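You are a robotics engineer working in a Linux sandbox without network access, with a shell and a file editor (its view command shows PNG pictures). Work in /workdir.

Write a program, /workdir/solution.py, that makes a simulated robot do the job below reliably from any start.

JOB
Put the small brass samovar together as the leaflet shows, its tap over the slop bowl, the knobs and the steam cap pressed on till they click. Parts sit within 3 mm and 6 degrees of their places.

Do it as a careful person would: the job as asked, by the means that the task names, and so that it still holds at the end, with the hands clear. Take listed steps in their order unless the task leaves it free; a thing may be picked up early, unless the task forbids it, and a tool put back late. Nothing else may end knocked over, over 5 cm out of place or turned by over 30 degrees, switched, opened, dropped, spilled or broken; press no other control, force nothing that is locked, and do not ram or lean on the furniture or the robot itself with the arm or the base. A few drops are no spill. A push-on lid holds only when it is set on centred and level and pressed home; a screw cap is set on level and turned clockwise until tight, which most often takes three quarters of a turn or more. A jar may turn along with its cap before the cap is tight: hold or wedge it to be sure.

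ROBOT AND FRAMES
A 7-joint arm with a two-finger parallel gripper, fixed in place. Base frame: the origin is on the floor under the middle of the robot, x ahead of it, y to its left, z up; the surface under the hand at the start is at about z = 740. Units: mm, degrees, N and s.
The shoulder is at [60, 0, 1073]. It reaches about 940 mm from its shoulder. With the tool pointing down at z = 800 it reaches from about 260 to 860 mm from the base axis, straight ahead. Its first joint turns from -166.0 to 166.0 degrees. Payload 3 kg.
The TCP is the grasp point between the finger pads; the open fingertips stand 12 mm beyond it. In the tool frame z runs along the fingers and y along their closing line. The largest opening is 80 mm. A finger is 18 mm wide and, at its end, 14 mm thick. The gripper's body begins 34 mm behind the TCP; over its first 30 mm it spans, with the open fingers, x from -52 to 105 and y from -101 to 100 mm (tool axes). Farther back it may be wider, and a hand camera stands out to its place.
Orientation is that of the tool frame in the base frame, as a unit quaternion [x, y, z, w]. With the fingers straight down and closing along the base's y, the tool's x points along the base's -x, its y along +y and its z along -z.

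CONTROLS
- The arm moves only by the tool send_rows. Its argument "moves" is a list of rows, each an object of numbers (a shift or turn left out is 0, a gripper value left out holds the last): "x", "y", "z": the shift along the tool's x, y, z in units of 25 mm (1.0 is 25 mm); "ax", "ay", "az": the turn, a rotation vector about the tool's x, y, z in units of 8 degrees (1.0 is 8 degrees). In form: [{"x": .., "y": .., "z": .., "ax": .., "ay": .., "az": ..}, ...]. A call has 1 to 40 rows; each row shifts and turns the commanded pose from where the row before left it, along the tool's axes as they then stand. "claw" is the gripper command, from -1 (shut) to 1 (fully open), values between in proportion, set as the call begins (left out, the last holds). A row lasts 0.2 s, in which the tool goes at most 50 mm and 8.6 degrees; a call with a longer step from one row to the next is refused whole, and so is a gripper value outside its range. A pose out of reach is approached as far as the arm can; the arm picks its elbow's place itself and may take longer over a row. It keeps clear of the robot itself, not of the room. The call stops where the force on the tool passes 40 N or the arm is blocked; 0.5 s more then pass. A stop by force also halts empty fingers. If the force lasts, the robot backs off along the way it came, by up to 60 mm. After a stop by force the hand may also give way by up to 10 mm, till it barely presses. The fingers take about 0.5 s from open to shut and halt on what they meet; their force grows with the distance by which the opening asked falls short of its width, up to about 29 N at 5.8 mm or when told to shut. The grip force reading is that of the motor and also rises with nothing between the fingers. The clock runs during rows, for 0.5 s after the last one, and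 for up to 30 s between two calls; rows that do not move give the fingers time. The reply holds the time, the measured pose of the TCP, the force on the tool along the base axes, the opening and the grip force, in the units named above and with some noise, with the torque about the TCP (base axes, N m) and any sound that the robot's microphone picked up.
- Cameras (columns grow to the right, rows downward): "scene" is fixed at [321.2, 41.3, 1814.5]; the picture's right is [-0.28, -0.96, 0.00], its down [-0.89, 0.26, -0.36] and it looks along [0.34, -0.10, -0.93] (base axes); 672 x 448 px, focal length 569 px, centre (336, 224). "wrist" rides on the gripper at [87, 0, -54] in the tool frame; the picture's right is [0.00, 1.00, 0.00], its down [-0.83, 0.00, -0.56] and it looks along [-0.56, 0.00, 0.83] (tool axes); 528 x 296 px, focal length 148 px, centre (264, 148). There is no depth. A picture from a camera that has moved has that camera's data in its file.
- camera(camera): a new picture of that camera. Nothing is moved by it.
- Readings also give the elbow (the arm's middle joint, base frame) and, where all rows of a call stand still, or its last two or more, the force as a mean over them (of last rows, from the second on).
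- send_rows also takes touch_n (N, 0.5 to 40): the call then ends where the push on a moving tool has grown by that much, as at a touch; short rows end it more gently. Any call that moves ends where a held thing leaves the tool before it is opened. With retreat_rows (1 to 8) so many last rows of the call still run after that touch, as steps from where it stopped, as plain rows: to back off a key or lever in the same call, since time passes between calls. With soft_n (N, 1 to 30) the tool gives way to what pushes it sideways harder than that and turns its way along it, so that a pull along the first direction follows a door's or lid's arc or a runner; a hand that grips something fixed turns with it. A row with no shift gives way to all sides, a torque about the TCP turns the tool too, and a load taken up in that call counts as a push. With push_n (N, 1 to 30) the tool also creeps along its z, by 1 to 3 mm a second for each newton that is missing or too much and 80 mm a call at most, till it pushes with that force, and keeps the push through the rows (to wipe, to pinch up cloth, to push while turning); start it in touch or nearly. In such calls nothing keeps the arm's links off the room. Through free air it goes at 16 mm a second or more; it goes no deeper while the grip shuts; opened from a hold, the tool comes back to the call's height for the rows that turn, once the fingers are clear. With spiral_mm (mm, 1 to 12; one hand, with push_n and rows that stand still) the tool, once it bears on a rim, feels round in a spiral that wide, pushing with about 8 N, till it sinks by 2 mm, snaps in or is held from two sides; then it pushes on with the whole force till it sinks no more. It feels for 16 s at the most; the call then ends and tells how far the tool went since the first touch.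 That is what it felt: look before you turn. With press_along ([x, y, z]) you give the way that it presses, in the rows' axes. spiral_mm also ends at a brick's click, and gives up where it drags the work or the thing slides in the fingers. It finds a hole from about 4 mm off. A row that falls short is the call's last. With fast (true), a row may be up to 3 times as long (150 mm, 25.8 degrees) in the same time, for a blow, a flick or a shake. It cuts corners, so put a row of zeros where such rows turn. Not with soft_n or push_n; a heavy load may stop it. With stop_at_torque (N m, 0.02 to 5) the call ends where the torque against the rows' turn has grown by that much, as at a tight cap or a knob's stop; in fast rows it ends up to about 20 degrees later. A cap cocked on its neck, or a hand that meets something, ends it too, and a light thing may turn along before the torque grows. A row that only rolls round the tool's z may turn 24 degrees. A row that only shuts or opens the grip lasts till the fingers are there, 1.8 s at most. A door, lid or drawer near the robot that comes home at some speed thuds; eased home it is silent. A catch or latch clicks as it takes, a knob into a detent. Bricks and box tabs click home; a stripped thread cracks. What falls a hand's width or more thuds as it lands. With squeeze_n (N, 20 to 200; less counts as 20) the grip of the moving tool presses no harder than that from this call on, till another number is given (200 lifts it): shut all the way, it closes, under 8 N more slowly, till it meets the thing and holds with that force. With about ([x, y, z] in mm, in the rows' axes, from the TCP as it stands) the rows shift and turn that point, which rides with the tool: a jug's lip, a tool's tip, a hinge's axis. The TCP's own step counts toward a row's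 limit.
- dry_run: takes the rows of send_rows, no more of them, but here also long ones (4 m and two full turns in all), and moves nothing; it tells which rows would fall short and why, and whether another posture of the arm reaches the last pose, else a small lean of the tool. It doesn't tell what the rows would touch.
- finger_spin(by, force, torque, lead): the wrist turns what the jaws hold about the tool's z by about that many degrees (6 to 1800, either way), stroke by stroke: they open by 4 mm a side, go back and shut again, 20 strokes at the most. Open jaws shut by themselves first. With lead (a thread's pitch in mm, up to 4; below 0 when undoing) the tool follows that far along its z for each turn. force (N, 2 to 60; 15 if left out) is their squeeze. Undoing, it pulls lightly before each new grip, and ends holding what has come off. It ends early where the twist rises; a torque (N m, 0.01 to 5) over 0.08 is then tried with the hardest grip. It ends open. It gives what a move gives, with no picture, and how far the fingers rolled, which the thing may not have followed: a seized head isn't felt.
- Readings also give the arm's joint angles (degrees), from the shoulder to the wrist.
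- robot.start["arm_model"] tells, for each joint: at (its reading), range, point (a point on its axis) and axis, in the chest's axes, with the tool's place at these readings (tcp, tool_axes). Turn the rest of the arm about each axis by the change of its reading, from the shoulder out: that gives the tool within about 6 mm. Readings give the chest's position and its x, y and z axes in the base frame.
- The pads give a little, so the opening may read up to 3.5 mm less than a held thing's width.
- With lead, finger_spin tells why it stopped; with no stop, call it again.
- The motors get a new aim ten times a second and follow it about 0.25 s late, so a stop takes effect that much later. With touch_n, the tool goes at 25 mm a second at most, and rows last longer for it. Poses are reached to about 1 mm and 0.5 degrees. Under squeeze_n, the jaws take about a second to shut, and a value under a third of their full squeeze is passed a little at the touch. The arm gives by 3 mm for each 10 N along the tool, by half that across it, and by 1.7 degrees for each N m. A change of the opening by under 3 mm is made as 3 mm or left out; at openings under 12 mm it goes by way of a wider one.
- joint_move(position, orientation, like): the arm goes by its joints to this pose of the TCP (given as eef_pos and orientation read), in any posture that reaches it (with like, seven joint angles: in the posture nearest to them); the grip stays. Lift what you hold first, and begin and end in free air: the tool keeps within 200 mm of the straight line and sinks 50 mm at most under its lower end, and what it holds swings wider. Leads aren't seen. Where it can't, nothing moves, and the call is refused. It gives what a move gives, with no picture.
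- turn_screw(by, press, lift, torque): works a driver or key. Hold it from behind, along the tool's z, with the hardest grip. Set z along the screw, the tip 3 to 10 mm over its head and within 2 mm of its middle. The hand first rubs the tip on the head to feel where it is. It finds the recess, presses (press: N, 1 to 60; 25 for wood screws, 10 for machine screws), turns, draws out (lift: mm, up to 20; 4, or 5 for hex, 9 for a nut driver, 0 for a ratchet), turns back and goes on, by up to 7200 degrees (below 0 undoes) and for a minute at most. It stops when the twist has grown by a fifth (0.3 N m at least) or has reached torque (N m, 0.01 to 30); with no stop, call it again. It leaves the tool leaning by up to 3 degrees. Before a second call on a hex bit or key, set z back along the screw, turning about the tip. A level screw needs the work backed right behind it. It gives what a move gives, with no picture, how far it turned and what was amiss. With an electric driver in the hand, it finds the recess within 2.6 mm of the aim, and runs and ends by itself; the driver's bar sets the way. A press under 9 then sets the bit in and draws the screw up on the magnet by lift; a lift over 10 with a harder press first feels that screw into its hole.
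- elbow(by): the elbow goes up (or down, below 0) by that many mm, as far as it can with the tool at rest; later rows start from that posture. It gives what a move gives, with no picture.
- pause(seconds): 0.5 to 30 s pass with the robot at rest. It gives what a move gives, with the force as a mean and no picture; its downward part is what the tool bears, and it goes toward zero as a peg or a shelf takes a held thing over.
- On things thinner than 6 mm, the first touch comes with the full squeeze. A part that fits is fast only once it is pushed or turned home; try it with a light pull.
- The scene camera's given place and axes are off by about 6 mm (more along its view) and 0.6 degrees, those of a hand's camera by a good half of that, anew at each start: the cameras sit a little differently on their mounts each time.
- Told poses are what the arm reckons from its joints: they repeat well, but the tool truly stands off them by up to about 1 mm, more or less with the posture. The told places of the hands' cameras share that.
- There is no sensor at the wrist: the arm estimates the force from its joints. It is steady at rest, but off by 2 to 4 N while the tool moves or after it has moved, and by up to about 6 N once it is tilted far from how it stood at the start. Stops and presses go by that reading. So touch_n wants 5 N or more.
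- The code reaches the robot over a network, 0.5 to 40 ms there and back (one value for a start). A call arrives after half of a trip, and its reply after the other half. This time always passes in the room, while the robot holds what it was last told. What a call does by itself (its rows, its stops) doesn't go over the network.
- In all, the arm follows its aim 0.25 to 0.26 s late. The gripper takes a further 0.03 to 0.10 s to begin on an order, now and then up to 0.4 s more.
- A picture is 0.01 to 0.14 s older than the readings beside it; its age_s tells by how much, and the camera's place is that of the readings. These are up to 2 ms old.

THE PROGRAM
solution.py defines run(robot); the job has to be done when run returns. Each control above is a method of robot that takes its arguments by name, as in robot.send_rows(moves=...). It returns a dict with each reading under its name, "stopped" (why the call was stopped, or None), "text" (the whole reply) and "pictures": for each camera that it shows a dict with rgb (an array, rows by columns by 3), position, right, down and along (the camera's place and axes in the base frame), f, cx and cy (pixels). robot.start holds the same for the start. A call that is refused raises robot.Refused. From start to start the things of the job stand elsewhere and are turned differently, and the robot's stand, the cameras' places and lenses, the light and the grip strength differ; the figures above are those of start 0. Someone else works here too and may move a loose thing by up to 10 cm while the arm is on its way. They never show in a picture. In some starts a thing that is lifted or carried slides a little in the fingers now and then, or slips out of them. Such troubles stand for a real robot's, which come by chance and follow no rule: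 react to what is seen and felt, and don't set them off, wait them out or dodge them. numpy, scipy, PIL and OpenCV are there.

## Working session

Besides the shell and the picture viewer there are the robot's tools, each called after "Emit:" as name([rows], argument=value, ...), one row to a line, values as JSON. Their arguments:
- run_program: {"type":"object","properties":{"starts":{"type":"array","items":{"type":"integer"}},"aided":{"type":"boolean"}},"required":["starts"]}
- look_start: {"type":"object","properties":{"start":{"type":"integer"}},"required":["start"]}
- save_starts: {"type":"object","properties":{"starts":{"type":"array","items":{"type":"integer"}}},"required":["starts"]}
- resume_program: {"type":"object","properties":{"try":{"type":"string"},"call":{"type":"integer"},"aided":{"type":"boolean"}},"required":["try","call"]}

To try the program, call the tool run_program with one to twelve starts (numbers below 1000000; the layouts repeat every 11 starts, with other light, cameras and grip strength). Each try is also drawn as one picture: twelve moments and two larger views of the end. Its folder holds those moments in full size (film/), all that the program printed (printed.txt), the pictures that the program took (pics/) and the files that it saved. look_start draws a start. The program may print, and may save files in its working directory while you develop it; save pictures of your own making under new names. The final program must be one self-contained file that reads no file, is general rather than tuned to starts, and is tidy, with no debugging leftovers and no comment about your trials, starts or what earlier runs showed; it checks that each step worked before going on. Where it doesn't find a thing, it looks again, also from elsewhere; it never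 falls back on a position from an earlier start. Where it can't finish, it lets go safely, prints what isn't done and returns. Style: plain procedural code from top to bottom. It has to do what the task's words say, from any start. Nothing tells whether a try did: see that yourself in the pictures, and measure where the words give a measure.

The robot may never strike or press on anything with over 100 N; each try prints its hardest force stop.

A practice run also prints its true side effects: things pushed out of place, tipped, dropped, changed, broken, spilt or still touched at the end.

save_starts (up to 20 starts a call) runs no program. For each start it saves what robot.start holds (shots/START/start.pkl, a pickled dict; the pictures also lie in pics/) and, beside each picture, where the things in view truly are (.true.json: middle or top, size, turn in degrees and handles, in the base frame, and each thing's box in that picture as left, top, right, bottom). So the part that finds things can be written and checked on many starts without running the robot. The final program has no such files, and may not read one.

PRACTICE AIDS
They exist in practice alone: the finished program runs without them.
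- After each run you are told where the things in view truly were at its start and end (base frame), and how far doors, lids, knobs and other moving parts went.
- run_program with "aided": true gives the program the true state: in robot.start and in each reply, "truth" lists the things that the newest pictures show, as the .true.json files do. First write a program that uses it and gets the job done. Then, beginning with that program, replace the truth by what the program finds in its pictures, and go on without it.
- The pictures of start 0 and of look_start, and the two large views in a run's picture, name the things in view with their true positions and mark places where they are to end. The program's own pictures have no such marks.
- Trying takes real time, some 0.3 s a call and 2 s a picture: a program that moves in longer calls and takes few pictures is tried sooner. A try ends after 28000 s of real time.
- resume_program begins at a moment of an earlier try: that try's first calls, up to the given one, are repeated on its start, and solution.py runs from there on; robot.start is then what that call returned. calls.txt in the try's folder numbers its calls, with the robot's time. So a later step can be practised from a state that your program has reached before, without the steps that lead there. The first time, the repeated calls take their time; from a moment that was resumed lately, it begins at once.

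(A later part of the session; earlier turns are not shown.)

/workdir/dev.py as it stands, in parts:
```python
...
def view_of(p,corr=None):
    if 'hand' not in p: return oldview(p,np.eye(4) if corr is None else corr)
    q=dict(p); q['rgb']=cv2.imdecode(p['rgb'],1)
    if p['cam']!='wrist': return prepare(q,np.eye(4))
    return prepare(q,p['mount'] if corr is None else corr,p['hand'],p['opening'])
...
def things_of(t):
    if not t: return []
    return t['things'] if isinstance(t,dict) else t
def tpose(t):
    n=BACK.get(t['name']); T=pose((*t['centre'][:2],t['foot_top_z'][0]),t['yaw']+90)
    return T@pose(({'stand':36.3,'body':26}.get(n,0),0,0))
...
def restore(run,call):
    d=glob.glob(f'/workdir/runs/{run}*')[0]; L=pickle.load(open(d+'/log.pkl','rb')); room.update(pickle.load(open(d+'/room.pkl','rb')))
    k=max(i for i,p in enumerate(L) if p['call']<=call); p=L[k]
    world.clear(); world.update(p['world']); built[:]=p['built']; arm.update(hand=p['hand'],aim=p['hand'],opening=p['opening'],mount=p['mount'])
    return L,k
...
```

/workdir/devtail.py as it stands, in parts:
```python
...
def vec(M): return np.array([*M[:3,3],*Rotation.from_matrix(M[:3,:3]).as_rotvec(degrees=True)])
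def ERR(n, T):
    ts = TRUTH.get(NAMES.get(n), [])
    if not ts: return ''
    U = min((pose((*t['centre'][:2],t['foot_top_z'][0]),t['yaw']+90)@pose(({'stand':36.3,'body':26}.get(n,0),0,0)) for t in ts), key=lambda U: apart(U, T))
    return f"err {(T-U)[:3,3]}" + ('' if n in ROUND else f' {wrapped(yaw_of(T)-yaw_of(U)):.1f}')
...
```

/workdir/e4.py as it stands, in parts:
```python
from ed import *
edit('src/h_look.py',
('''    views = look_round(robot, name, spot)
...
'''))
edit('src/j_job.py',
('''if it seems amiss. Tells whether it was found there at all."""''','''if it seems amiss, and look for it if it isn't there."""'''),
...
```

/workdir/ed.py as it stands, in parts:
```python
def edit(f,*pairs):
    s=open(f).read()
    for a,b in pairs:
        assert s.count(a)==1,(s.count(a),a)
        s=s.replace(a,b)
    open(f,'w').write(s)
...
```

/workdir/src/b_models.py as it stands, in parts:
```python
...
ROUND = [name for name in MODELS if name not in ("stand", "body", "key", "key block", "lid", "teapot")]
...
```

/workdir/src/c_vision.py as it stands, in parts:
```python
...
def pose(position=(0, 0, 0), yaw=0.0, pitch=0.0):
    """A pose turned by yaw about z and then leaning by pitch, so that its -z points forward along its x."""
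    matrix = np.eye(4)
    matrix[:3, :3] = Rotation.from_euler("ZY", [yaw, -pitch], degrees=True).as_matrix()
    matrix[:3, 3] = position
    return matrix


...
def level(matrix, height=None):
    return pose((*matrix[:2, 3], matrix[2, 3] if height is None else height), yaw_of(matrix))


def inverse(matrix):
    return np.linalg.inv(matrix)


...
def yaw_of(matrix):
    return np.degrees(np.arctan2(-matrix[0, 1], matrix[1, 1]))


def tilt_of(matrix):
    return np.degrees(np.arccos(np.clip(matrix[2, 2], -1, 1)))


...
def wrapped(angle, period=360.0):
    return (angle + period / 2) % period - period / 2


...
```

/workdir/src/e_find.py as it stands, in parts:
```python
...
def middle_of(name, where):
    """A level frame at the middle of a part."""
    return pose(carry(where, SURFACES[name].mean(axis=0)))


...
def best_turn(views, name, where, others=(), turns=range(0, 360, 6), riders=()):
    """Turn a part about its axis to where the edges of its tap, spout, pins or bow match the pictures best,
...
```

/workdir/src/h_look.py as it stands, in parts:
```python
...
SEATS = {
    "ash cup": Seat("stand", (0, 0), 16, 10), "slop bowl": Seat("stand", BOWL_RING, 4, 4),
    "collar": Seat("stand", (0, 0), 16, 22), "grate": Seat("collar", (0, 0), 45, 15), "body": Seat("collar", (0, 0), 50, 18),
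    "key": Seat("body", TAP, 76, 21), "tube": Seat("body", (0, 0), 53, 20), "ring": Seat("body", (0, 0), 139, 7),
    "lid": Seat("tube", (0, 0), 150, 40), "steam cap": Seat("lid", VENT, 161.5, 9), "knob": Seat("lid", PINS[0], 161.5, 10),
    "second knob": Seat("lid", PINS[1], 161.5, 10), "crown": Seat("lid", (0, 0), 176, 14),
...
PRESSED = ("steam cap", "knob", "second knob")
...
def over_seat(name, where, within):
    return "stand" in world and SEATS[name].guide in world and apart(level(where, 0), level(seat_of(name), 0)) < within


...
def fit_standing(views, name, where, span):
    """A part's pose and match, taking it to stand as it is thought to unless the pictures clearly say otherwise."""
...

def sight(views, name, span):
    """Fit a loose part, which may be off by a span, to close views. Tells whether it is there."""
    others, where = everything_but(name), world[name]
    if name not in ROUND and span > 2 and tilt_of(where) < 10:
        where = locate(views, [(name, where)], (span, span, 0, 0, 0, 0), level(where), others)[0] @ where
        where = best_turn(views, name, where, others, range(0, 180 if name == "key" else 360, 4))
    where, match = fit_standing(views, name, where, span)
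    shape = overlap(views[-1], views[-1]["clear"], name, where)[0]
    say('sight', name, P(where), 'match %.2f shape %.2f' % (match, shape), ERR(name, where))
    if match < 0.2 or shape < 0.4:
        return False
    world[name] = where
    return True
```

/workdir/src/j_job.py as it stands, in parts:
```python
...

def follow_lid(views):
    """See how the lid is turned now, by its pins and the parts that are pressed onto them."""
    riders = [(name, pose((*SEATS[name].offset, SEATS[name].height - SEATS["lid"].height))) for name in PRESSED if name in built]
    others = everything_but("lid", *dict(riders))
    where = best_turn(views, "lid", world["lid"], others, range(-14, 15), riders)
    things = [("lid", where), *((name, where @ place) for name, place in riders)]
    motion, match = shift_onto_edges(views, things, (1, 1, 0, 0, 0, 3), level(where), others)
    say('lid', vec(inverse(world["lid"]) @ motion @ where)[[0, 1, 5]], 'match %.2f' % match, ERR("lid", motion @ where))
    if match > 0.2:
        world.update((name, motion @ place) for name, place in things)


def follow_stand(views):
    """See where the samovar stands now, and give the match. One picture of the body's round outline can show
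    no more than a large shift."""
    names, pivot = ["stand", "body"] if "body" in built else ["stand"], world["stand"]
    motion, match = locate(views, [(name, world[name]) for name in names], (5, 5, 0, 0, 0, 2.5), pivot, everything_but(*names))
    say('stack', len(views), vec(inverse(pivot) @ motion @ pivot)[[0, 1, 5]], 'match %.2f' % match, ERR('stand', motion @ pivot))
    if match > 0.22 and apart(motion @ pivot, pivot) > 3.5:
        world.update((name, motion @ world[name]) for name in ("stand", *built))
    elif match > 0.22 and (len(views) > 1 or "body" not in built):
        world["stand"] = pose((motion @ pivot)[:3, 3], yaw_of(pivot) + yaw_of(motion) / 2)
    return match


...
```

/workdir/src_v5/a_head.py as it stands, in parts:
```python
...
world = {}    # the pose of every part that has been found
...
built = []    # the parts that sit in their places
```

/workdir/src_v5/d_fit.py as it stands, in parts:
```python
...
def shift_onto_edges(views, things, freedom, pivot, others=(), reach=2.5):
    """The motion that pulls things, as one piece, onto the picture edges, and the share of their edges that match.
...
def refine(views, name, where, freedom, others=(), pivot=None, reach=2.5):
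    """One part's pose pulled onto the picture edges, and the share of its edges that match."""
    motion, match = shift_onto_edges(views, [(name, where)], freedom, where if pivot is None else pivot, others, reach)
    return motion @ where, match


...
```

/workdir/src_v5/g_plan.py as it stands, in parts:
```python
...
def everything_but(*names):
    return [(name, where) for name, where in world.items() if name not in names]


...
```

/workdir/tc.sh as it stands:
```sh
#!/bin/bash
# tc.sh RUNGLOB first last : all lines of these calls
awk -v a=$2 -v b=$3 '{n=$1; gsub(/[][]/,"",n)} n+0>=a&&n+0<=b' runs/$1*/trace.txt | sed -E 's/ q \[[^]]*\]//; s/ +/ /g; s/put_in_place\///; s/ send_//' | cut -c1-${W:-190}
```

```bash
cd /workdir; ./tc.sh 035_start28 377 400 | sed -E 's/assemble\///; s/review\/install\///' | cut -c1-170; echo; ./tc.sh 035_start35 446 472 | sed -E 's/assemble\///; s/review\/install\///' | cut -c1-170 | grep -E "^\["
```

```text
 [377] picture 102 review/look_round/look_from
[377] stack 3 [ 0.8 -0.2 -0.1] match 0.39 err [-0.2 -0.3 0. ] -0.2
[377] fit lid match 0.23 loose 0.40 [-0. 0.2 -2.4 0.2 -0.1 0.2]
[377] lid [ 0.1 -0.1 1.3] match 0.24 err [ 0.1 -0.1 -0. ] -0.5
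[377] review lid [ 1.3 1.8 -0. 0. 0. 4.7] match 0.23 err [ 0.1 -0.1 -0. ] -0.5
[377] AMISS lid
[377] RESEAT lid
[377] plan lid 94 [('5.16', '[793.1 -11.1 917. ] yaw -31 tilt 0', 0, 48)]
 [378] pick_up/travel {'claw': 0.55} t 670.7 [792.7, -10.7, 986.0] F [0.3, -0.1, 0.4] w 61.8 0.0 
 [379] picture 103 pick_up
[379] fit lid match 0.31 loose 0.47 [ 0.2 -0.2 -1.8 0.6 1. -0.1]
[379] sight lid [791.9 -10.5 890. ] yaw 11 tilt 0 match 0.31 shape 0.79 err [-1.1 0.5 -0. ] 6.9
 [380] pick_up t 673.1 [791.1, -10.2, 941.3] F [-0.2, 0.5, -1.7] w 61.8 0.1 
 [381] picture 104 pick_up
[381] fit lid match 0.33 loose 0.46 [ 0.4 -0.7 -2. -0. 1. 0.7]
[381] sight lid [791.9 -10.3 890. ] yaw 10 tilt 0 match 0.33 shape 0.82 err [-1.1 0.7 -0. ] 5.9
 [382] pick_up t 674.3 [792.3, -10.2, 934.9] F [-0.5, 0.3, 0.6] w 61.8 0.0 
 [383] pick_up {'touch_n': 9} t 675.9 [792.5, -10.3, 917.3] F [-0.3, 0.4, 0.5] w 61.8 0.1 
 [384] pick_up/set_fingers {'claw': -1.0} t 677.2 [792.5, -10.6, 917.4] F [-0.5, 0.2, 0.5] w 48.0 41.0 
 [385] picture 105 pick_up
[385] gripped lid 48.0 match 0.33 [-1.1 0.2 -0.4 0. 0. -0.6] err [-2.4 1.1 -0. ] 5.3
 [386] pick_up t 678.2 [792.2, -10.5, 924.6] F [-1.1, -1.1, -2.4] w 48.0 41.3 
 [387] set_in t 680.8 [792.5, -13.2, 971.3] F [-0.6, -0.4, -1.6] w 48.0 40.7 
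 [388] picture 106 set_in
[388] held lid [ 1.5 -1.4] match 0.34 [ 1.6 -1.6 -0.6] 0.34
[388] stack 1 [ 0.1 -0.8 -0.6] match 0.42 err [-0.1 -1.2 0. ] -0.8
[388] guide tube [-3.2 -0.4 0. ] match 0.49 err [-4.1 1.5 0. ]
[388] in sight 0.14
 [389] set_in/lower t 682.2 [792.6, -13.3, 964.4] F [-0.5, -0.6, -1.2] w 48.0 41.3 
 [390] set_in/lower t 683.1 [792.5, -13.3, 959.9] F [-0.6, -0.2, -1.4] w 48.0 41.2 
 [391] set_in/lower {'touch_n': 8} t 687.0 [792.7, -13.7, 919.3] F [-0.4, 0.1, -1.8] w 48.0 41.1 
[391] lowered (0, 0) [ 0.2 -0.1 1.6] -1.8
 [392] let_go/set_fingers {'claw': 0.45} t 688.4 [792.7, -13.7, 919.3] F [-0.2, -0.1, -0.4] w 57.9 0.1 
 [393] let_go t 689.7 [792.6, -13.5, 940.1] F [-0.1, 0.5, -0.3] w 57.9 0.1 
 [394] put_in_place {'claw': 1.0} t 691.0 [792.4, -13.7, 961.6] F [0.2, 0.3, -0.4] w 79.8 0.0 
 [395] picture 107 put_in_place
[395] fit lid match 0.34 loose 0.49 [ 0.3 -0.2 -1.8 0.2 0.8 -0.8]
[395] lid [-0.2 0.3 -5.8] match 0.34 err [-1.7 0.7 0. ] 0.2
[395] placed lid [ 0.6 -0.5 0. 0. 0. -5.6] match 0.34 err [-1.7 0.7 0. ] 0.2
[395] RESEAT lid
[395] plan lid 90 [('5.15', '[792.3 -13.3 917. ] yaw 28 tilt 0', 0, 48)]
 [396] pick_up/travel {'claw': 0.55} t 695.6 [792.0, -13.5, 986.3] F [0.8, 0.7, -0.5] w 61.8 0.0 
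 [397] picture 108 pick_up
[397] fit lid match 0.31 loose 0.47 [ 0. -0.3 -2. 1.3 0.5 1. ]
[397] sight lid [792.7 -13.7 890. ] yaw 74 tilt 0 match 0.31 shape 0.79 err [-1.3 0.3 -0. ] 81.3
[397] RESEAT lid
[397] plan lid 23 [('5.21', '[792.7 -13.7 917. ] yaw 34 tilt 0', 0, 48)]
 [398] pick_up/travel {'claw': 0.55} t 698.9 [793.0, -13.9, 986.1] F [0.5, 0.4, 0.3] w 61.8 0.0 
 [399] picture 109 pick_up
[399] fit lid match 0.33 loose 0.48 [ 0.2 -0. -2. 1.2 0.4 0.7]
[399] sight lid [793. -14.4 890. ] yaw 75 tilt 0 match 0.33 shape 0.79 err [-1. -0.4 -0. ] 82.1
 [400] pick_up t 701.3 [793.2, -14.4, 940.9] F [0.0, -0.2, 1.4] w 61.8 0.1 

[446] stack 3 [0. 1.1 0.1] match 0.34 err [-0.8 1.4 0. ] -0.0
[446] fit lid match 0.30 loose 0.38 [-0.1 -0.3 -1.7 0.3 1.1 0.3]
[446] lid [ 0. 0. -0.1] match 0.28 err [-0.2 0.3 -0. ] -0.1
[446] review lid [-0.3 -2.1 -0. 0. 0. -5. ] match 0.30 err [-0.2 0.3 -0. ] -0.1
[446] AMISS lid
[446] RESEAT lid
[446] plan lid 83 [('5.15', '[807.8 -16.7 917. ] yaw 28 tilt 0', 0, 48)]
[448] fit lid match 0.40 loose 0.44 [-0.3 -0.1 -0.7 -0. 1.3 0.3]
[448] sight lid [807.4 -16.7 890. ] yaw 1 tilt 0 match 0.40 shape 0.79 err [-0.6 0.3 -0. ] 7.8
[450] fit lid match 0.37 loose 0.42 [ 0.1 0.1 -1.2 0.3 0.4 0.3]
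[450] sight lid [807.4 -16.8 890. ] yaw 1 tilt 0 match 0.37 shape 0.83 err [-0.6 0.2 -0. ] 7.6
[454] gripped lid 46.8 match 0.35 [-0.6 -0.3 -0.1 0.1 -0.1 -0.1] err [-0.9 -0.9 -0. ] 7.6
[457] held lid [ 0.9 -0.4] match 0.31 [ 0.9 -0.4 0.1] 0.31
[457] stack 1 [-1.1 0.3 0.5] match 0.30 err [-1.9 1.7 0. ] 0.4
[457] guide tube [-3.5 -1.9 -0. ] match 0.40 err [-3.7 -1.3 0. ]
[457] in sight 0.11
[460] lowered (0, 0) [-0.7 0.6 1.9] -1.6
[464] fit lid match 0.39 loose 0.46 [-0.1 0.1 -0.6 0. 0.7 0.1]
[464] lid [-0.1 -0.1 -9. ] match 0.39 err [ 0. -0.2 0. ] -1.1
[464] placed lid [-0.2 1.4 0. 0. 0. -9. ] match 0.39 err [ 0. -0.2 0. ] -1.1
[464] RESEAT lid
[464] plan lid 61 [('5.13', '[808. -13.2 917. ] yaw 24 tilt 0', 0, 48)]
[466] fit lid match 0.41 loose 0.47 [-0.4 -0.1 -0.6 -0.2 1.5 0.1]
[466] sight lid [808. -13.1 890. ] yaw -3 tilt 0 match 0.41 shape 0.79 err [-0. -0.1 0. ] 6.9
[466] plan crown 81 [('0.01', '[ 697.9 -145.7 776. ] yaw -0 tilt 0', 0, 58)]
[468] fit crown match 0.42 loose 0.47 [ 1. 0.2 -0.8 0.3 -1.3 0. ]
[468] sight crown [ 697.9 -145.9 740. ] yaw -0 tilt 0 match 0.42 shape 0.90 err [-0.1 0.1 0. ]
[470] fit crown match 0.46 loose 0.48 [ 0.6 0.1 -0.5 0.3 -0.3 0. ]
[470] sight crown [ 698. -145.8 740. ] yaw -0 tilt 0 match 0.46 shape 0.93 err [-0. 0.2 0. ]
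```

```bash
cd /workdir; cat > t44.py <<'E'
from dev import *
import random
say=lambda *a:None
def riders_(): return [(name, pose((*SEATS[name].offset, SEATS[name].height - SEATS["lid"].height))) for name in PRESSED if name in built]
def v0(views):
    follow_lid(views); return world['lid']
def v1(views,fz=2):
    riders=riders_(); others = everything_but("lid", *dict(riders))
    loose=refine(views,'lid',world['lid'],(2,2,fz,0,0,0),others,reach=4)[0]
    where = best_turn(views, "lid", loose, others, range(-14, 15), riders)
    things = [("lid", where), *((name, where @ place) for name, place in riders)]
    motion, match = shift_onto_edges(views, things, (1, 1, 1, 0, 0, 3), level(where), others)
    return motion@where
res={}
random.seed(1)
for d in sorted(glob.glob('runs/035_*')+glob.glob('runs/033_*')+glob.glob('runs/031_*')):
    L,k=restore(d[5:],9999)
    for i,p in enumerate(L):
        w=p['world']
        if 'lid' not in w or abs(w['lid'][2,3]-890)>1 or 'crown' in p['built']: continue
        t=[x for x in things_of(p['truth']) if x['name']=='brass lid']
        if not t or abs(t[0]['centre'][2]-903)>1.1 or not p['tag'].endswith(('put_in_place','pick_up')): continue
        if np.linalg.norm((p['hand']-w['lid'])[:2,3])>10: continue
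        U=tpose(t[0]); v=view_of(p); e=[]
        d0=random.uniform(-6,6)
        for f in (v0,v1):
            world.clear(); world.update(w); built[:]=p['built']; world['lid']=pose(w['lid'][:3,3],yaw_of(U)+d0)
            e.append(wrapped(yaw_of(f([v]))-yaw_of(U)))
        res.setdefault(d[5:],[]).append('%d:%.1f/%.1f'%(len(riders_()),*e))
for k,v in res.items(): print(k,' '.join(v))
E
python3 t44.py
```

```text
lid [ 0.38 -0.54  3.4 ] match 0.33 
lid [ 0.28 -0.36 -4.59] match 0.30 
lid [-0.46 -0.02 -3.77] match 0.34 
lid [-0.13  0.26  3.26] match 0.28 
lid [ 0.51 -0.02 -0.18] match 0.37 
lid [-0.34  0.08  1.12] match 0.41 
lid [ 0.59 -0.28 -1.35] match 0.36 
lid [-0.1   0.   -3.22] match 0.43 
lid [0.12 0.46 3.57] match 0.33 
lid [0.04 0.24 4.61] match 0.36 
lid [-0.13 -0.09 -5.95] match 0.32 
lid [-0.42 -0.42 -1.45] match 0.36 
lid [ 0.52  0.3  -3.84] match 0.35 
lid [0.05 0.19 7.  ] match 0.42 
lid [-0.32  0.02  1.71] match 0.45 
lid [ 0.07  0.16 -2.8 ] match 0.43 
lid [0.03 0.16 4.69] match 0.37 
lid [ 0.12  0.18 -5.59] match 0.43 
lid [ 0.13 -0.29 -4.75] match 0.42 
lid [ 0.08 -0.67  5.59] match 0.32 
lid [ 0.34 -0.14  5.61] match 0.32 
lid [ 0.36  0.11 -0.45] match 0.34 
lid [-0.35 -0.11 -5.46] match 0.42 
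lid [0.29 0.26 2.57] match 0.36 
lid [-0.14  0.26  2.78] match 0.41 
lid [0.23 0.08 2.56] match 0.45 
lid [0.18 0.23 5.4 ] match 0.46 
lid [-0.05 -0.11  2.05] match 0.43 
lid [-0.11  0.5   1.49] match 0.43 
lid [-0.32  0.16 -1.59] match 0.42 
lid [ 0.07 -0.13  0.55] match 0.39 
lid [-0.77 -0.06  1.97] match 0.44 
lid [ 0.09 -0.1   3.06] match 0.45 
lid [ 0.65 -0.35  0.58] match 0.40 
lid [0.11 0.29 2.44] match 0.51 
lid [ 0.13 -0.29  4.7 ] match 0.41 
lid [-0.02  0.15 -4.69] match 0.41 
lid [-0.58  0.2   8.18] match 0.27 
lid [ 0.82 -0.52 -0.62] match 0.31 
lid [-0.16  0.43  9.6 ] match 0.28 
lid [-0.63  0.13 -2.94] match 0.30 
lid [ 0.68  0.5  -4.31] match 0.30 
lid [-0.08 -0.8   3.36] match 0.35 
lid [-0.37 -0.44  0.62] match 0.28 
lid [ -0.49  -0.16 -11.64] match 0.32 
lid [ 0.05  0.57 -3.13] match 0.33 
lid [-1.14  0.81 -5.43] match 0.34 
lid [-0.04  0.06  0.59] match 0.34 
lid [-0.17  0.03 -2.27] match 0.32 
lid [ 0.2  -0.25 -1.82] match 0.33 
lid [ 0.38 -0.7   2.65] match 0.34 
lid [ 0.25 -0.79 -1.02] match 0.34 
lid [-0.35 -0.18 -4.61] match 0.29 
lid [ 0.06 -0.57 -6.8 ] match 0.30 
lid [-1.16  0.45 -0.26] match 0.40 
lid [ 0.4   0.14 -0.83] match 0.38 
lid [-0.38  0.26  5.41] match 0.40 
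lid [-0.29 -0.37  2.6 ] match 0.36 
lid [-0.62 -0.21 -3.88] match 0.31 
lid [0.61 0.25 0.47] match 0.32 
lid [-0.41  1.56  3.63] match 0.36 
lid [-0.45  0.45 -1.06] match 0.36 
lid [-0.25  0.09  0.39] match 0.31 
lid [ 0.07  0.3  -2.1 ] match 0.34 
lid [ 0.45 -0.76  1.69] match 0.33 
lid [ 0.01 -0.15  0.93] match 0.37 
lid [-0.47 -0.78 -0.07] match 0.30 
lid [-0.36 -0.86 -5.34] match 0.31 
lid [ 0.34  0.27 -0.35] match 0.34 
lid [0.2  1.63 1.27] match 0.37 
lid [-0.24 -0.21 -0.04] match 0.34 
lid [-0.04  0.32  5.67] match 0.33 
lid [-0.15  0.37  5.64] match 0.33 
lid [-0.47  0.25 -0.33] match 0.35 
lid [ 0.58  0.52 -5.65] match 0.38 
lid [ 0.09 -1.84 -0.81] match 0.37 
lid [ 0.33 -0.2   1.1 ] match 0.40 
lid [-0.3   0.19  3.25] match 0.38 
lid [ 0.11  0.33 -0.36] match 0.45 
lid [ 0.26 -0.09 -6.07] match 0.40 
lid [-0.26 -0.09 -3.3 ] match 0.43 
lid [ 0.45 -0.06 -2.32] match 0.40 
lid [-0.09  0.1  -4.79] match 0.39 
lid [-0.6   0.45  3.66] match 0.37 
lid [-0.1   0.09 -0.72] match 0.41 
lid [-0.24 -0.11 -5.14] match 0.36 
lid [ 0.15 -0.35 -1.55] match 0.39 
lid [-0.71 -0.65  1.48] match 0.27 
lid [-0.18  0.31  1.85] match 0.29 
lid [-0.93  0.39 -0.95] match 0.36 
lid [ 0.59 -0.66 -4.2 ] match 0.35 
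lid [-0.12  0.05  4.45] match 0.34 
lid [-0.    0.79  1.72] match 0.33 
lid [ 0.2  -0.41 -3.83] match 0.37 
lid [-0.59 -0.24 -3.94] match 0.37 
lid [-0.2  -0.79 -2.87] match 0.36 
lid [-0.38 -0.19 -3.83] match 0.35 
lid [ 0.3   0.66 -1.05] match 0.38 
lid [-0.08 -0.01 -0.9 ] match 0.37 
lid [ 0.    0.13 -0.35] match 0.35 
031_start0 0:-1.0/-1.2 3:-0.4/-1.6
031_start14 0:-0.6/-1.0 3:0.3/-0.2
031_start17 0:-0.2/-0.4 3:0.5/0.5
031_start18 0:0.5/-0.5 3:0.2/0.2
031_start19 0:-1.3/-1.3 0:-1.1/-1.4 0:-1.9/-1.7 0:-2.3/-2.0 0:-0.7/-0.5
031_start20 0:1.0/1.0 0:1.1/1.0 0:-0.1/-0.3 0:1.4/6.3 0:-0.2/-0.2 3:0.1/0.2
031_start22 0:-0.0/1.1 3:-0.1/-0.6
033_start21 0:0.0/0.5 3:-0.2/0.2
033_start23 0:1.1/1.3 3:-0.6/-0.5
033_start24 0:1.6/-0.6 3:-0.3/-0.3
033_start25 0:-1.3/-1.6 0:0.7/-0.7 0:-1.6/0.1 0:-2.6/-2.5 0:-1.3/-0.4 3:-0.3/-0.2
033_start26 0:0.1/0.2 3:-0.1/-0.1
033_start27 0:-1.0/-1.2 3:-0.6/-0.6
035_start28 0:8.9/-1.7 0:1.1/-0.7 0:5.8/1.0 0:3.0/1.2 0:0.0/2.0 0:-1.2/-0.1 0:-1.4/1.3 0:-9.0/-2.9 0:-0.6/0.8 3:-0.2/-0.4 3:-0.3/-0.5 3:1.7/-0.3 3:0.2/0.2 3:0.3/-0.2 3:0.0/0.4 3:-0.0/0.1 3:-2.6/-0.7 3:-0.2/0.5 3:0.2/0.8 3:-0.2/0.7 3:-0.5/0.2 3:-0.3/0.3 3:-0.6/-0.0 3:-0.3/-0.5 3:-0.5/-0.6 3:2.8/0.4 3:-0.0/0.1 3:0.2/0.2 3:0.2/0.1 3:0.0/-0.4 3:-2.0/-0.1 3:-0.1/0.0 3:-0.0/-0.4 3:-0.2/-0.4 3:0.0/-0.3 3:0.2/-0.1 3:2.1/-0.1 3:0.1/0.1 3:0.3/0.5 3:-0.2/0.1
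035_start29 0:-0.7/-0.8 3:-0.3/-0.3
035_start30 0:-0.3/-0.6 3:-0.1/-0.1
035_start31 0:-1.8/-2.0 3:-0.5/-1.0
035_start32 0:0.4/0.4 3:-0.6/-0.5
035_start33 0:0.3/0.3 3:-0.6/-1.0
035_start34 0:1.0/0.7 3:-0.9/-1.5
035_start35 0:-0.4/-0.8 0:1.3/1.0 0:-1.5/-1.4 0:5.1/1.6 0:0.0/-0.9 3:0.7/0.4 3:0.0/-0.1 3:-0.1/-0.4 3:-0.8/-0.9 3:-0.2/-0.4 3:-1.2/-1.1
```

```bash
cd /workdir; python3 - <<'E'
from ed import *
s=open('src/j_job.py').read(); a=s.index('def follow_lid'); b=s.index('def follow_stand'); open('src/j_job.py','w').write(s[:a]+s[b:])
edit('src/h_look.py',('def sight(views, name, span):','''def follow_lid(views):
    """See how the seated lid is turned now, by its pins and the parts that are pressed onto them."""
    riders = [(name, pose((*SEATS[name].offset, SEATS[name].height - SEATS["lid"].height))) for name in PRESSED if name in built]
    others, mounted = everything_but("lid", *dict(riders)), [("lid", np.eye(4)), *riders]
    loose = refine(views, "lid", world["lid"], (2, 2, 2, 0, 0, 0), others, reach=4)[0]
    loose = best_turn(views, "lid", loose, others, range(-14, 15), riders)
    motion, match = shift_onto_edges(views, [(name, loose @ place) for name, place in mounted], (1, 1, 1, 0, 0, 3), loose, others)
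    where = world["lid"] @ pose(yaw=yaw_of(inverse(world["lid"]) @ motion @ loose))
    say('lid', vec(inverse(world["lid"]) @ where)[5].round(1), 'match %.2f' % match, ERR("lid", where))
    if match > 0.2:
        world.update((name, where @ place) for name, place in mounted)


def sight(views, name, span):'''),
('''    others, where = everything_but(name), world[name]
    if name not in ROUND and span > 2 and tilt_of(where) < 10:
''','''    others, where = everything_but(name), world[name]
    seated_lid = name == "lid" and over_seat(name, where, 5)
    if name not in ROUND and span > 2 and tilt_of(where) < 10 and not seated_lid:
'''),
('''    world[name] = where
    return True
''','''    world[name] = where
    if seated_lid:
        follow_lid(views)
    return True
'''))
E
grep -hE "(review|placed|sight|gripped|held|fit) key|AMISS|guide body" runs/035_start{28,32}/trace.txt | sed -E 's/ +/ /g; s/\[ /[/g' | cut -c1-120; echo; grep -hE "review (key|teapot|china|slop)" runs/03[35]_*/trace.txt | sed -E 's/ +/ /g; s/\[ /[/g' | grep key | cut -c1-90 | awk '{printf "%s | ", $0} NR%2==0{print ""}'
```

```text
[112] fit key match 0.38 loose 0.46 [-0.3 0.4 -1.3 0.9 0.1 -0.8]
[112] sight key [525.1 17.8 746. ] yaw 158 tilt 0 match 0.38 shape 0.50 err [-0.9 0.8 0. ] -178.1
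[116] fit key match 0.41 loose 0.43 [-0.1 -0.1 -1. -0.6 0.1 0.4]
[116] sight key [525.6 17.1 746. ] yaw -24 tilt 0 match 0.41 shape 0.56 err [-0.4 0.1 0. ] -0.0
[120] fit key match 0.39 loose 0.43 [-0.2 -0.4 -1.5 -0. 0.3 0.8]
[120] sight key [525.4 17.1 746. ] yaw 157 tilt 0 match 0.39 shape 0.56 err [-0.6 0.1 0. ] -179.0
[125] fit key match 0.40 loose 0.44 [-0.1 -0.1 -1.2 -1.1 0.1 0. ]
[125] sight key [525.3 17. 746. ] yaw -24 tilt 0 match 0.40 shape 0.57 err [-0.7 0. 0. ] -0.1
[129] fit key match 0.43 loose 0.51 [0.1 -0.7 -1. -1.6 -0.1 -0.3]
[129] sight key [525.3 17.5 746. ] yaw -23 tilt 0 match 0.43 shape 0.56 err [-0.7 0.5 0. ] 0.7
[131] fit key match 0.38 loose 0.49 [0.2 -0.5 -1.2 -1.2 -0.2 -0.6]
[131] sight key [525.3 17.6 746. ] yaw -23 tilt 0 match 0.38 shape 0.56 err [-0.7 0.6 0. ] 1.2
[135] gripped key 26.4 match 0.45 [-1.8 -0. -0.4 0.1 -0.1 -0.1] err [-1.7 1.2 0. ] 1.1
[138] held key [0.6 -0.7] match 0.37 [0.9 -0.9 0.1] 0.37
[138] guide body [-1. -0.6 -0.3] match 0.31 err [-2.3 -0.5 0. ] -0.4
[145] fit key match 0.49 loose 0.54 [1.2 -0.9 0.7 -1.4 -2.2 -1.5]
[145] placed key [0.7 -0.5 0. 0. 0. -0.4] match 0.49 err [-1.6 0.6 0. ] 0.2
[157] guide body [0.8 0.8 0.6] match 0.23 err [-1.4 1.2 -0. ] 0.2
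[177] guide body [1.1 1.3 0.2] match 0.33 err [-0.3 2.5 -0. ] 0.3
[332] fit key match 0.30 loose 0.45 [-0.5 0.1 -2.1 -0.2 0.7 4. ]
[332] review key [0.6 -0.6 0. 0. 0. -5.8] match 0.30 err [-0.7 0.5 0. ] -3.4
[332] AMISS key
[353] fit key match 0.33 loose 0.48 [0. -0.4 -1.6 -2. -0.2 2.1]
[353] sight key [709.2 -10.9 816. ] yaw -5 tilt 0 match 0.33 shape 0.46 err [-0.8 0.1 0. ] -2.2
[355] fit key match 0.31 loose 0.46 [0.1 0.2 -1.7 -0.7 0.1 0.2]
[355] sight key [708.9 -10.6 816. ] yaw -2 tilt 0 match 0.31 shape 0.49 err [-1.1 0.4 0. ] 1.0
[359] gripped key 26.4 match 0.38 [-2.5 0.2 0.7 0.2 0.2 -0.1] err [-2.8 0.6 0. ] 1.0
[362] held key [0.2 -0.5] match 0.37 [-0.4 -0. -1.9] 0.37
[362] guide body [-1.6 -0.9 -0.4] match 0.24 err [-1.9 0.7 -0. ] -0.1
[369] fit key match 0.43 loose 0.53 [1.5 -0.3 -0. -0.9 -2.7 1.3]
[369] placed key [0.4 -0.1 0. 0. 0. 0.5] match 0.43 err [-2.5 0.7 0. ] 1.4
[377] AMISS lid
[585] fit key match 0.35 loose 0.47 [-0.2 -0.5 -2.2 -0.8 0.3 2.5]
[585] review key [2.2 -0.2 0. 0. 0. -3.6] match 0.35 err [-0.7 0.6 0. ] -2.7
[110] fit key match 0.41 loose 0.43 [-0.3 0.3 0.9 -0.1 0.4 -0. ]
[110] sight key [527.6 -40.6 746. ] yaw -172 tilt 0 match 0.41 shape 0.53 err [0.6 0.4 0. ] -180.0
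[115] fit key match 0.44 loose 0.48 [-0.3 0.7 0.8 0.8 0.5 -0.7]
[115] sight key [527.9 -40.7 746. ] yaw -171 tilt 0 match 0.44 shape 0.54 err [0.9 0.3 0. ] -178.8
[117] fit key match 0.43 loose 0.45 [-0.3 0.6 0.7 0.9 0.5 -0.2]
[117] sight key [527.9 -40.7 746. ] yaw -171 tilt 0 match 0.43 shape 0.54 err [0.9 0.3 0. ] -179.1
[121] gripped key 26.6 match 0.44 [0.4 -0. -0.3 -0.2 0. -0.3] err [1.3 0.1 0. ] -179.2
[124] held key [-0.6 0.7] match 0.39 [-1.1 0.9 -1. ] 0.40
[124] guide body [-0.7 -0.3 -0.2] match 0.30 err [-0.7 0.8 -0. ] -0.1
[131] fit key match 0.43 loose 0.51 [-1.6 -0.4 1.2 -0.9 2.9 -0.4]
[131] placed key [0. 0.6 0. 0. 0. 179.9] match 0.43 err [0.3 0.6 0. ] -179.2
[143] guide body [0.3 0.4 0.2] match 0.31 err [0.5 1.2 -0. ] 0.1
[181] guide body [0.1 -0.6 -0.2] match 0.24 err [-0.3 0.6 -0. ] -0.1
[300] fit key match 0.26 loose 0.41 [-0.7 0.8 0.9 0.8 0. 7.7]
[300] review key [0.5 -0.9 0. 0. 0. 170.5] match 0.26 err [-0.8 0.9 0. ] 171.4
[300] AMISS key
[304] fit key match 0.40 loose 0.46 [0.6 1.2 0.9 1.8 -0.7 0.6]
[304] sight key [677.1 14.4 816. ] yaw 179 tilt 0 match 0.40 shape 0.50 err [0.1 0.4 0. ] 179.8
[399] fit key match 0.39 loose 0.42 [0.4 0.6 -0.7 1.2 -0.5 -1.1]
[399] review key [1.2 -0.8 0. -0. -0. -178.6] match 0.39 err [-0.1 1. 0. ] -177.7

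[419] review key [1. -0.5 0. -0. -0. -179.9] match 0.37 err [-0.1 -0.8 0. ] 179.1 | [515] review key [0.9 -0.4 0. -0. -0. -177.7] match 0.39 err [-0.1 -0.7 0. ] -178.7 | 
[372] review key [0.2 -0.1 0. 0. 0. 179.8] match 0.37 err [-0.1 -0.5 0. ] -179.9 | [479] review key [0.3 -0.2 0. -0. -0. -179.3] match 0.38 err [0.1 -0.6 0. ] -178.9 | 
[330] review key [-0.4 -1.5 0. -0. -0. -178.9] match 0.41 err [0.1 -0.2 0. ] -179.8 | [429] review key [-0.5 -1.5 0. -0. -0. -178.7] match 0.48 err [-0. -0.2 0. ] -179.6 | 
[305] review key [-0.7 -0.3 0. -0. -0. -178.1] match 0.38 err [-0.3 0.1 0. ] -178.0 | [446] review key [-0.6 -0.3 0. -0. -0. -179.8] match 0.47 err [-0.2 0.1 0. ] -179.8 | 
[292] review key [-0.1 1.5 0. 0. 0. 178. ] match 0.46 err [-0.4 -0.7 0. ] 179.0 | [389] review key [-0.3 1.6 0. 0. 0. 178.7] match 0.49 err [-0.6 -0.6 0. ] 179.7 | 
[327] review key [-1.7 0.9 0. -0. -0. -178.5] match 0.37 err [-0.2 -0.5 0. ] -177.0 | [455] review key [0.4 -0.4 0. 0. 0. 169.4] match 0.27 err [-1. -0.7 0. ] 170.0 | 
[332] review key [0.6 -0.6 0. 0. 0. -5.8] match 0.30 err [-0.7 0.5 0. ] -3.4 | [585] review key [2.2 -0.2 0. 0. 0. -3.6] match 0.35 err [-0.7 0.6 0. ] -2.7 | 
[287] review key [0.3 -0.3 0. 0. 0. 1.5] match 0.44 err [0.3 0.5 0. ] 1.3 | [388] review key [0.6 0. 0. 0. 0. 1.7] match 0.40 err [0.6 0.7 0. ] 1.5 | 
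[291] review key [-0. 0.2 0. 0. 0. 178. ] match 0.45 err [-0.3 -0.2 0. ] 178.4 | [387] review key [-0.2 0. 0. -0. -0. -178.5] match 0.45 err [-0.5 -0.3 0. ] -178.0 | 
[302] review key [-0.1 -0.2 0. -0. -0. -179. ] match 0.33 err [-0.9 -0.7 0. ] -178.1 | [400] review key [0. 0.4 0. -0. -0. -179.1] match 0.40 err [-0.8 -0.1 0. ] -178.1 | 
[300] review key [0.5 -0.9 0. 0. 0. 170.5] match 0.26 err [-0.8 0.9 0. ] 171.4 | [399] review key [1.2 -0.8 0. -0. -0. -178.6] match 0.39 err [-0.1 1. 0. ] -177.7 | 
[275] review key [0.7 -0.1 0. 0. 0. 1. ] match 0.39 err [-0.2 0.2 0. ] 1.6 | [372] review key [0.6 0.2 0. 0. 0. 1.5] match 0.36 err [-0.2 0.5 0. ] 2.2 | 
[303] review key [0. -0.6 0. 0. 0. 177.2] match 0.27 err [-0.1 -0.9 0. ] 177.7 | [409] review key [0.1 -0.5 0. -0. -0. -177.2] match 0.28 err [-0. -0.8 0. ] -176.6 | 
[438] review key [0.6 0.6 0. 0. 0. 3.2] match 0.36 err [-0.4 0.2 0. ] 2.3 | [559] review key [0.7 0.6 0. 0. 0. 1.7] match 0.32 err [-0.3 0.2 0. ] 0.8 | 
```

```bash
cd /workdir; ./tc.sh 035_start34 196 236 | sed -E 's/assemble\///; s/install\///' | cut -c1-150 | grep -vE "in sight|picture"
```

```text
 [196] pick_up t 358.7 [479.3, -263.9, 776.7] F [-1.5, -0.8, 0.8] w 36.0 0.1 
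 [197] pick_up {'touch_n': 9} t 360.2 [479.2, -263.8, 757.1] F [-2.2, -0.2, 1.7] w 36.0 0.1 
 [198] pick_up/set_fingers {'claw': -1.0} t 361.5 [479.0, -263.8, 756.9] F [-1.8, -0.4, 1.7] w 14.9 37.3 
[199] gripped steam cap 14.9 match 0.51 [-0.4 -0. 0.3 -0. -0.2 -0.5] 
 [200] pick_up t 362.6 [479.4, -262.7, 765.0] F [-1.7, -1.3, -0.6] w 14.9 36.8 
 [201] set_in t 371.2 [771.8, -85.6, 945.3] F [-2.4, -1.3, 0.7] w 14.9 36.9 
 [202] set_in t 375.8 [867.1, 24.7, 939.7] F [-1.4, 0.2, 0.7] w 14.9 36.7 
[203] held steam cap [ 2.8 -4.3] match 0.35 [ 3.5 -5.3 3.6] 0.39
[203] SLID
[203] stack 1 [ 0.1 -0.5 -0. ] match 0.40 err [-1.2 -0.6 0. ] -0.8
[203] guide lid [-0.5 0.2 -0.9] match 0.30 err [-0.7 0.4 -0. ] -0.2
[203] lid [ 0. 0. -0.2] match 0.30 err [-0.7 0.5 -0. ] -0.4
 [204] set_in/lower t 377.3 [866.1, 24.6, 936.6] F [-0.8, -0.6, 0.8] w 14.9 36.6 
 [205] set_in/lower t 378.3 [865.4, 23.7, 930.8] F [-0.7, -0.9, 0.4] w 14.9 37.1 
 [206] set_in/lower {'touch_n': 8} t 379.8 [866.0, 23.5, 928.0] F [-2.5, -0.6, 7.7] w 14.9 37.0 
[206] WIGGLE from 7.7
 [207] set_in/lower/wiggle t 383.3 [866.4, 23.7, 927.8] F [-2.2, -0.1, 8.2] w 14.9 37.6 
[207] SHORT (0, 0) [ 0.1 -0.1 7.5] 8.2
 [208] set_in t 384.8 [865.8, 23.5, 942.5] F [-0.2, -0.5, -1.6] w 14.9 37.1 
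[209] held steam cap [ 2.3 -1.8] match 0.40 [ 2.1 -1.8 3.3] 0.35
[209] stack 1 [ 0.2 -0.5 -0. ] match 0.39 err [-1.1 -0.6 0. ] -0.9
[209] guide lid [-0.3 0.1 -0. ] match 0.29 err [-1. 0.5 -0. ] -0.4
[209] lid [ 0. 0. -0.] match 0.29 err [-1. 0.5 -0. ] -0.4
 [210] set_in/lower t 386.4 [865.3, 24.3, 935.9] F [-0.4, -0.9, 1.1] w 14.9 36.5 
 [211] set_in/lower t 387.3 [864.8, 23.1, 931.2] F [-0.5, -0.5, 0.7] w 14.9 36.7 
 [212] set_in/lower {'touch_n': 8} t 388.8 [865.4, 22.8, 928.2] F [-1.9, -1.1, 7.2] w 14.9 37.2 
[212] WIGGLE from 7.6
 [213] set_in/lower/wiggle t 392.4 [865.9, 23.0, 928.1] F [0.1, -1.6, 7.2] w 14.9 37.0 
[213] SHORT (0, 0) [ 0.1 -0.9 7.5] 7.2
 [214] set_in t 393.9 [865.4, 23.3, 943.8] F [-0.5, -0.7, -1.2] w 14.9 36.9 
[215] held steam cap [0.4 0.2] match 0.29 [ 0.3 0.2 -0.4] 0.30
[215] stack 1 [ 0.3 -0.3 0. ] match 0.37 err [-1. -0.4 0. ] -0.8
[215] guide lid [-0.2 0.5 -0.9] match 0.28 err [-0.3 1. -0. ] -1.3
[215] lid [-0. -0.1 0.2] match 0.29 err [-0.3 0.9 -0. ] -1.2
 [216] set_in/lower t 395.4 [863.5, 23.0, 936.9] F [-0.4, -0.7, 1.3] w 14.9 36.7 
 [217] set_in/lower t 396.3 [863.4, 23.0, 930.9] F [0.2, -0.6, 2.1] w 14.9 37.0 
 [218] set_in/lower {'touch_n': 8} t 397.8 [864.2, 23.0, 927.8] F [-1.6, -1.2, 9.3] w 14.9 36.9 
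[218] WIGGLE from 7.4
 [219] set_in/lower/wiggle t 401.3 [864.1, 23.1, 927.3] F [-1.8, -0.3, 7.2] w 14.9 37.2 
[219] SHORT (-1.3, 0) [-1.4 -0.5 6.9] 7.2
 [220] set_in t 402.9 [865.2, 23.4, 942.6] F [-0.3, -0.5, 0.3] w 14.9 37.3 
[221] held steam cap [ 0.6 -0.9] match 0.28 [ 0.9 -0.8 -3.9] 0.33
[221] stack 1 [ 0.2 -0.3 -0.2] match 0.38 err [-1.2 -0.4 0. ] -1.0
[221] guide lid [ 0.5 -0. 0.4] match 0.30 err [-0.8 -0.1 -0. ] -0.7
[221] lid [-0. -0. 0.] match 0.30 err [-0.8 -0.1 -0. ] -0.7
 [222] set_in/lower t 404.4 [867.0, 23.7, 936.1] F [-0.4, -0.7, 1.6] w 14.9 36.8 
 [223] set_in/lower t 405.3 [866.4, 24.3, 931.8] F [-0.5, -0.9, 1.2] w 14.9 37.2 
 [224] set_in/lower {'touch_n': 8} t 406.8 [867.2, 24.5, 925.4] F [0.1, -0.9, 4.7] w 14.9 36.6 
 [225] set_in/lower/press t 407.6 [866.6, 24.0, 921.1] F [-0.9, -0.8, 1.0] w 14.9 36.9 
 [226] set_in/lower/press t 408.4 [866.9, 24.1, 920.7] F [-0.7, -0.8, 3.0] w 14.9 37.8 
 [227] set_in/lower/press t 409.1 [867.1, 24.2, 920.6] F [-1.2, -0.8, 5.9] w 14.9 36.8 
 [228] set_in/lower/press t 409.8 [867.7, 24.1, 920.4] F [-2.0, -0.9, 8.7] w 14.9 37.0 
 [229] set_in/lower/press t 410.5 [867.8, 24.2, 920.3] F [-1.9, -1.7, 11.3] w 14.9 37.0 
 [230] set_in/lower/press t 411.3 [867.6, 24.1, 920.3] F [-0.6, -1.0, 13.6] w 14.9 37.5 
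 [231] set_in/lower/press t 412.0 [867.8, 24.2, 920.2] F [-1.0, -1.2, 16.4] w 14.9 36.9 
 [232] set_in/lower/press t 412.7 [867.6, 24.1, 919.2] F [-1.1, -1.3, 16.9] w 14.9 37.0 ['heard: snap']
[232] pressed True 16.9 [ 0.8 -0. -1.5]
 [233] set_in/lower/press t 414.2 [867.0, 24.1, 919.3] F [-0.6, -1.2, 1.3] w 14.9 37.3 
[233] lowered (1.3, 0) [ 1. -0. -1.4] 1.3
 [234] let_go/set_fingers {'claw': -0.4} t 415.6 [867.0, 24.1, 919.2] F [-0.1, -1.2, 0.6] w 23.9 0.1 
 [235] let_go t 416.9 [866.7, 24.1, 940.8] F [-0.7, 0.1, -1.1] w 23.9 0.1 
 [236] put_in_place {'claw': 0.25} t 418.2 [866.6, 24.3, 963.8] F [-0.8, 0.4, -1.8] w 49.9 0.0 
[236] plan knob 219 [('0.41', '[ 495.8 -136.4 759. ] yaw -15 tilt 0', 90, 17.3)]
```

```bash
cd /workdir; cat > t45.py <<'E'
from dev import *
import random
def say(*a): pass
def gen(views,name,where,turns):
    others=everything_but(name); mid=middle_of(name,where)
    loose=refine(views,name,where,(2,2,2,0,0,2),others,mid,reach=4)[0]
    loose=best_turn(views,name,loose,others,turns)
    return refine(views,name,loose,(1,1,1,0,0,3),others,mid)[0]
random.seed(1)
for name,tn in (('key','tap key'),('teapot','flowered teapot')):
  R=[]
  for d in sorted(glob.glob('runs/035_*')+glob.glob('runs/033_*')+glob.glob('runs/031_*')):
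    L,k=restore(d[5:],9999); tr=open(d+'/trace.txt').read()
    for c in re.findall(r'\[(\d+)\] review '+name,tr):
        i=[i for i,p in enumerate(L) if p['call']==int(c)][0]; ps=L[i-(3 if name=='key' else 2):i+1]; w=ps[0]['world']
        t=[x for p in ps for x in things_of(p['truth']) if x['name']==tn]
        if not t: continue
        U=tpose(t[-1]); vs=[view_of(p) for p in ps]; world.clear(); world.update(w); built[:]=ps[0]['built']
        per=180 if name=='key' else 360; E=lambda T: wrapped(yaw_of(T)-yaw_of(U),per)
        W=w[name]
        a=best_turn(vs,name,W,everything_but(name),range(-60,61,2)); a,m=fit_standing(vs,name,a,2)
        b=refine(vs,name,a,(2,2,2,4,4,4),everything_but(name),middle_of(name,a),reach=4)[0]
        c_=gen(vs,name,W,range(-60,61,2)); c2=gen(vs,name,W@pose(yaw=random.choice((-15,15))),range(-60,61,2))
        R.append([E(a),E(b),E(c_),E(c2)])
  R=np.array(R); print(name,len(R),'rms',np.sqrt((R**2).mean(0)),'max',abs(R).max(0)); print(R[abs(R).max(1)>2.5])
E
python3 t45.py
```

```text
  fit key match 0.31 loose 0.35 [ 0.67 -0.05  0.86  0.43 -1.88  0.84]
  fit key match 0.26 loose 0.31 [-0.82 -0.15 -1.47 -0.31  1.05  1.53]
  fit key match 0.24 loose 0.30 [-0.29  1.34 -0.01  3.37  0.62  0.77]
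  fit key match 0.27 loose 0.28 [ 0.32  1.44  0.07  1.71 -0.43  1.08]
  fit key match 0.35 loose 0.36 [-0.5   0.6   0.07  1.22  0.78 -0.87]
  fit key match 0.43 loose 0.45 [-0.05 -0.65 -0.18 -1.36  0.1   1.25]
  fit key match 0.44 loose 0.46 [ 0.08  0.65  0.24  1.2  -0.11  0.12]
  fit key match 0.46 loose 0.49 [ 0.49  1.22  0.24  1.87 -0.61 -0.02]
  fit key match 0.30 loose 0.31 [ 0.46  2.19 -0.31  3.22 -0.71  0.17]
  fit key match 0.40 loose 0.47 [-0.08  0.11  0.89  0.1   0.09 -1.3 ]
  fit key match 0.42 loose 0.45 [-1.27  2.03  0.56  3.1   1.44 -1.58]
  fit key match 0.34 loose 0.36 [ 0.3  -0.59  1.33 -1.81 -0.97  0.39]
  fit key match 0.27 loose 0.31 [-0.39 -1.3  -1.09 -2.7   0.87  1.15]
  fit key match 0.37 loose 0.39 [ 0.5   0.05  0.    0.08 -0.69 -0.26]
  fit key match 0.39 loose 0.39 [-0.35 -0.1   0.4   0.4   0.4   0.03]
  fit key match 0.37 loose 0.37 [ 0.08  0.57  0.01  1.53 -0.19  1.56]
  fit key match 0.38 loose 0.42 [ 0.08  1.15 -1.22  1.95 -0.28  0.29]
  fit key match 0.41 loose 0.43 [-0.06 -0.03 -0.19 -0.16 -0.13 -1.78]
  fit key match 0.48 loose 0.50 [ 0.02  0.27 -0.8   0.57 -0.07 -0.08]
  fit key match 0.38 loose 0.44 [-0.11  0.38  0.91  0.91  0.12 -1.47]
  fit key match 0.47 loose 0.51 [-0.09  0.72 -0.59  1.25  0.03  0.25]
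  fit key match 0.46 loose 0.47 [-0.08  0.21 -0.23  0.51  0.17  1.06]
  fit key match 0.49 loose 0.48 [ 0.08  0.67  0.18  1.29 -0.05  0.56]
  fit key match 0.37 loose 0.42 [-0.35 -0.08 -0.04  0.01  0.55 -3.61]
  fit key match 0.27 loose 0.47 [-0.95 -0.19 -1.58  1.06  0.42  8.48]
  fit key match 0.30 loose 0.45 [-0.5   0.1  -2.06 -0.24  0.68  3.96]
  fit key match 0.35 loose 0.47 [-0.22 -0.51 -2.18 -0.83  0.28  2.46]
  fit key match 0.44 loose 0.46 [-0.04 -0.78 -0.26 -1.47  0.04 -0.18]
  fit key match 0.40 loose 0.46 [-0.23 -0.82 -1.8  -1.51  0.24 -0.8 ]
  fit key match 0.45 loose 0.48 [ 0.12  0.52  0.32  0.85 -0.19  0.78]
  fit key match 0.45 loose 0.50 [ 0.09  0.76  1.17  1.29  0.02 -0.46]
  fit key match 0.33 loose 0.36 [ 0.29  0.09  0.57  0.78 -0.31  0.92]
  fit key match 0.40 loose 0.42 [ 0.02  0.33 -0.36  0.88 -0.06 -0.26]
  fit key match 0.26 loose 0.41 [-0.72  0.81  0.93  0.8   0.02  7.66]
  fit key match 0.39 loose 0.42 [ 0.36  0.63 -0.7   1.18 -0.48 -1.13]
  fit key match 0.39 loose 0.41 [-0.21 -0.65  0.54 -1.67  0.24  0.29]
  fit key match 0.36 loose 0.38 [-0.53 -0.45 -0.28 -0.92  0.73  0.61]
  fit key match 0.27 loose 0.27 [-0.2   0.21  0.26  0.39  0.34 -0.2 ]
  fit key match 0.28 loose 0.28 [-0.4   0.09 -0.42  0.17  0.62 -0.25]
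  fit key match 0.36 loose 0.35 [ 0.05 -0.75 -0.66 -1.17 -0.06 -0.18]
  fit key match 0.32 loose 0.36 [-1.12 -0.42 -1.8  -0.5   1.54  0.01]
key 41 rms [2.7  1.65 1.4  2.94] max [10.02  3.82  3.39 13.43]
[[  0.67   2.2    1.86  -8.07]
 [  3.07   3.82   1.39   0.88]
 [  2.68   1.8   -1.79  -1.96]
 [  3.02   3.2    2.2    3.57]
 [  1.49   2.67   1.99  -1.32]
 [  2.98  -0.63  -1.1   -1.22]
 [-10.02  -1.55   0.3   -0.39]
 [ -3.43   0.54   0.76   0.3 ]
 [ -2.65  -0.19   0.41  -0.26]
 [  1.92   2.85   2.41   3.4 ]
 [ -8.63  -0.97   1.23 -13.43]
 [  2.15   2.77   1.14   2.06]
 [ -2.28  -2.49   2.13   4.19]
 [  3.35   3.1    3.39   3.8 ]]
  fit teapot match 0.22 loose 0.26 [-0.97  0.47  0.47  0.63  1.38  0.04]
  fit teapot match 0.21 loose 0.21 [-0.48 -0.22  1.33 -0.9   0.15 -0.49]
  fit teapot match 0.26 loose 0.27 [ 0.42  0.3  -0.01  0.27 -0.44  0.17]
  fit teapot match 0.32 loose 0.34 [ 0.25 -0.15 -0.19 -0.19 -0.33 -0.  ]
  fit teapot match 0.28 loose 0.31 [ 0.48  0.89  1.5   0.43 -0.56 -0.33]
  fit teapot match 0.24 loose 0.22 [-0.2  -0.24  0.42 -0.43  0.1  -0.15]
  fit teapot match 0.25 loose 0.26 [-0.68  0.5   0.42  0.66  0.93 -0.07]
  fit teapot match 0.26 loose 0.27 [-0.11 -0.24  0.09 -0.45  0.21 -0.03]
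  fit teapot match 0.27 loose 0.29 [ 0.59  0.23  0.37 -0.24 -1.01  0.04]
  fit teapot match 0.33 loose 0.35 [-0.69 -0.12  0.84 -0.04  0.85 -0.2 ]
  fit teapot match 0.29 loose 0.31 [-0.76  0.54  0.21  0.64  1.06  0.07]
  fit teapot match 0.27 loose 0.28 [-0.16  0.17  0.72 -0.01  0.02 -0.12]
  fit teapot match 0.26 loose 0.29 [ 0.26 -0.22 -1.54  0.04 -0.    0.4 ]
  fit teapot match 0.29 loose 0.29 [-0.47  0.21  0.13  0.19  0.59  0.  ]
  fit teapot match 0.30 loose 0.30 [ 0.61  1.19  0.65  1.19 -0.66 -0.03]
  fit teapot match 0.26 loose 0.29 [-0.9  -0.02  0.73 -0.28  1.05 -0.24]
  fit teapot match 0.26 loose 0.29 [-0.66  0.65  1.3   0.11  0.75 -0.39]
  fit teapot match 0.26 loose 0.28 [-1.29 -0.07  0.82  0.02  1.57 -0.24]
  fit teapot match 0.19 loose 0.20 [-0.42  0.4   0.68  0.28  0.26  0.36]
  fit teapot match 0.26 loose 0.27 [ 0.56  0.01 -0.48 -0.34 -0.6  -0.15]
teapot 20 rms [0.57 0.51 0.43 0.54] max [0.98 0.96 0.82 1.18]
[]
```

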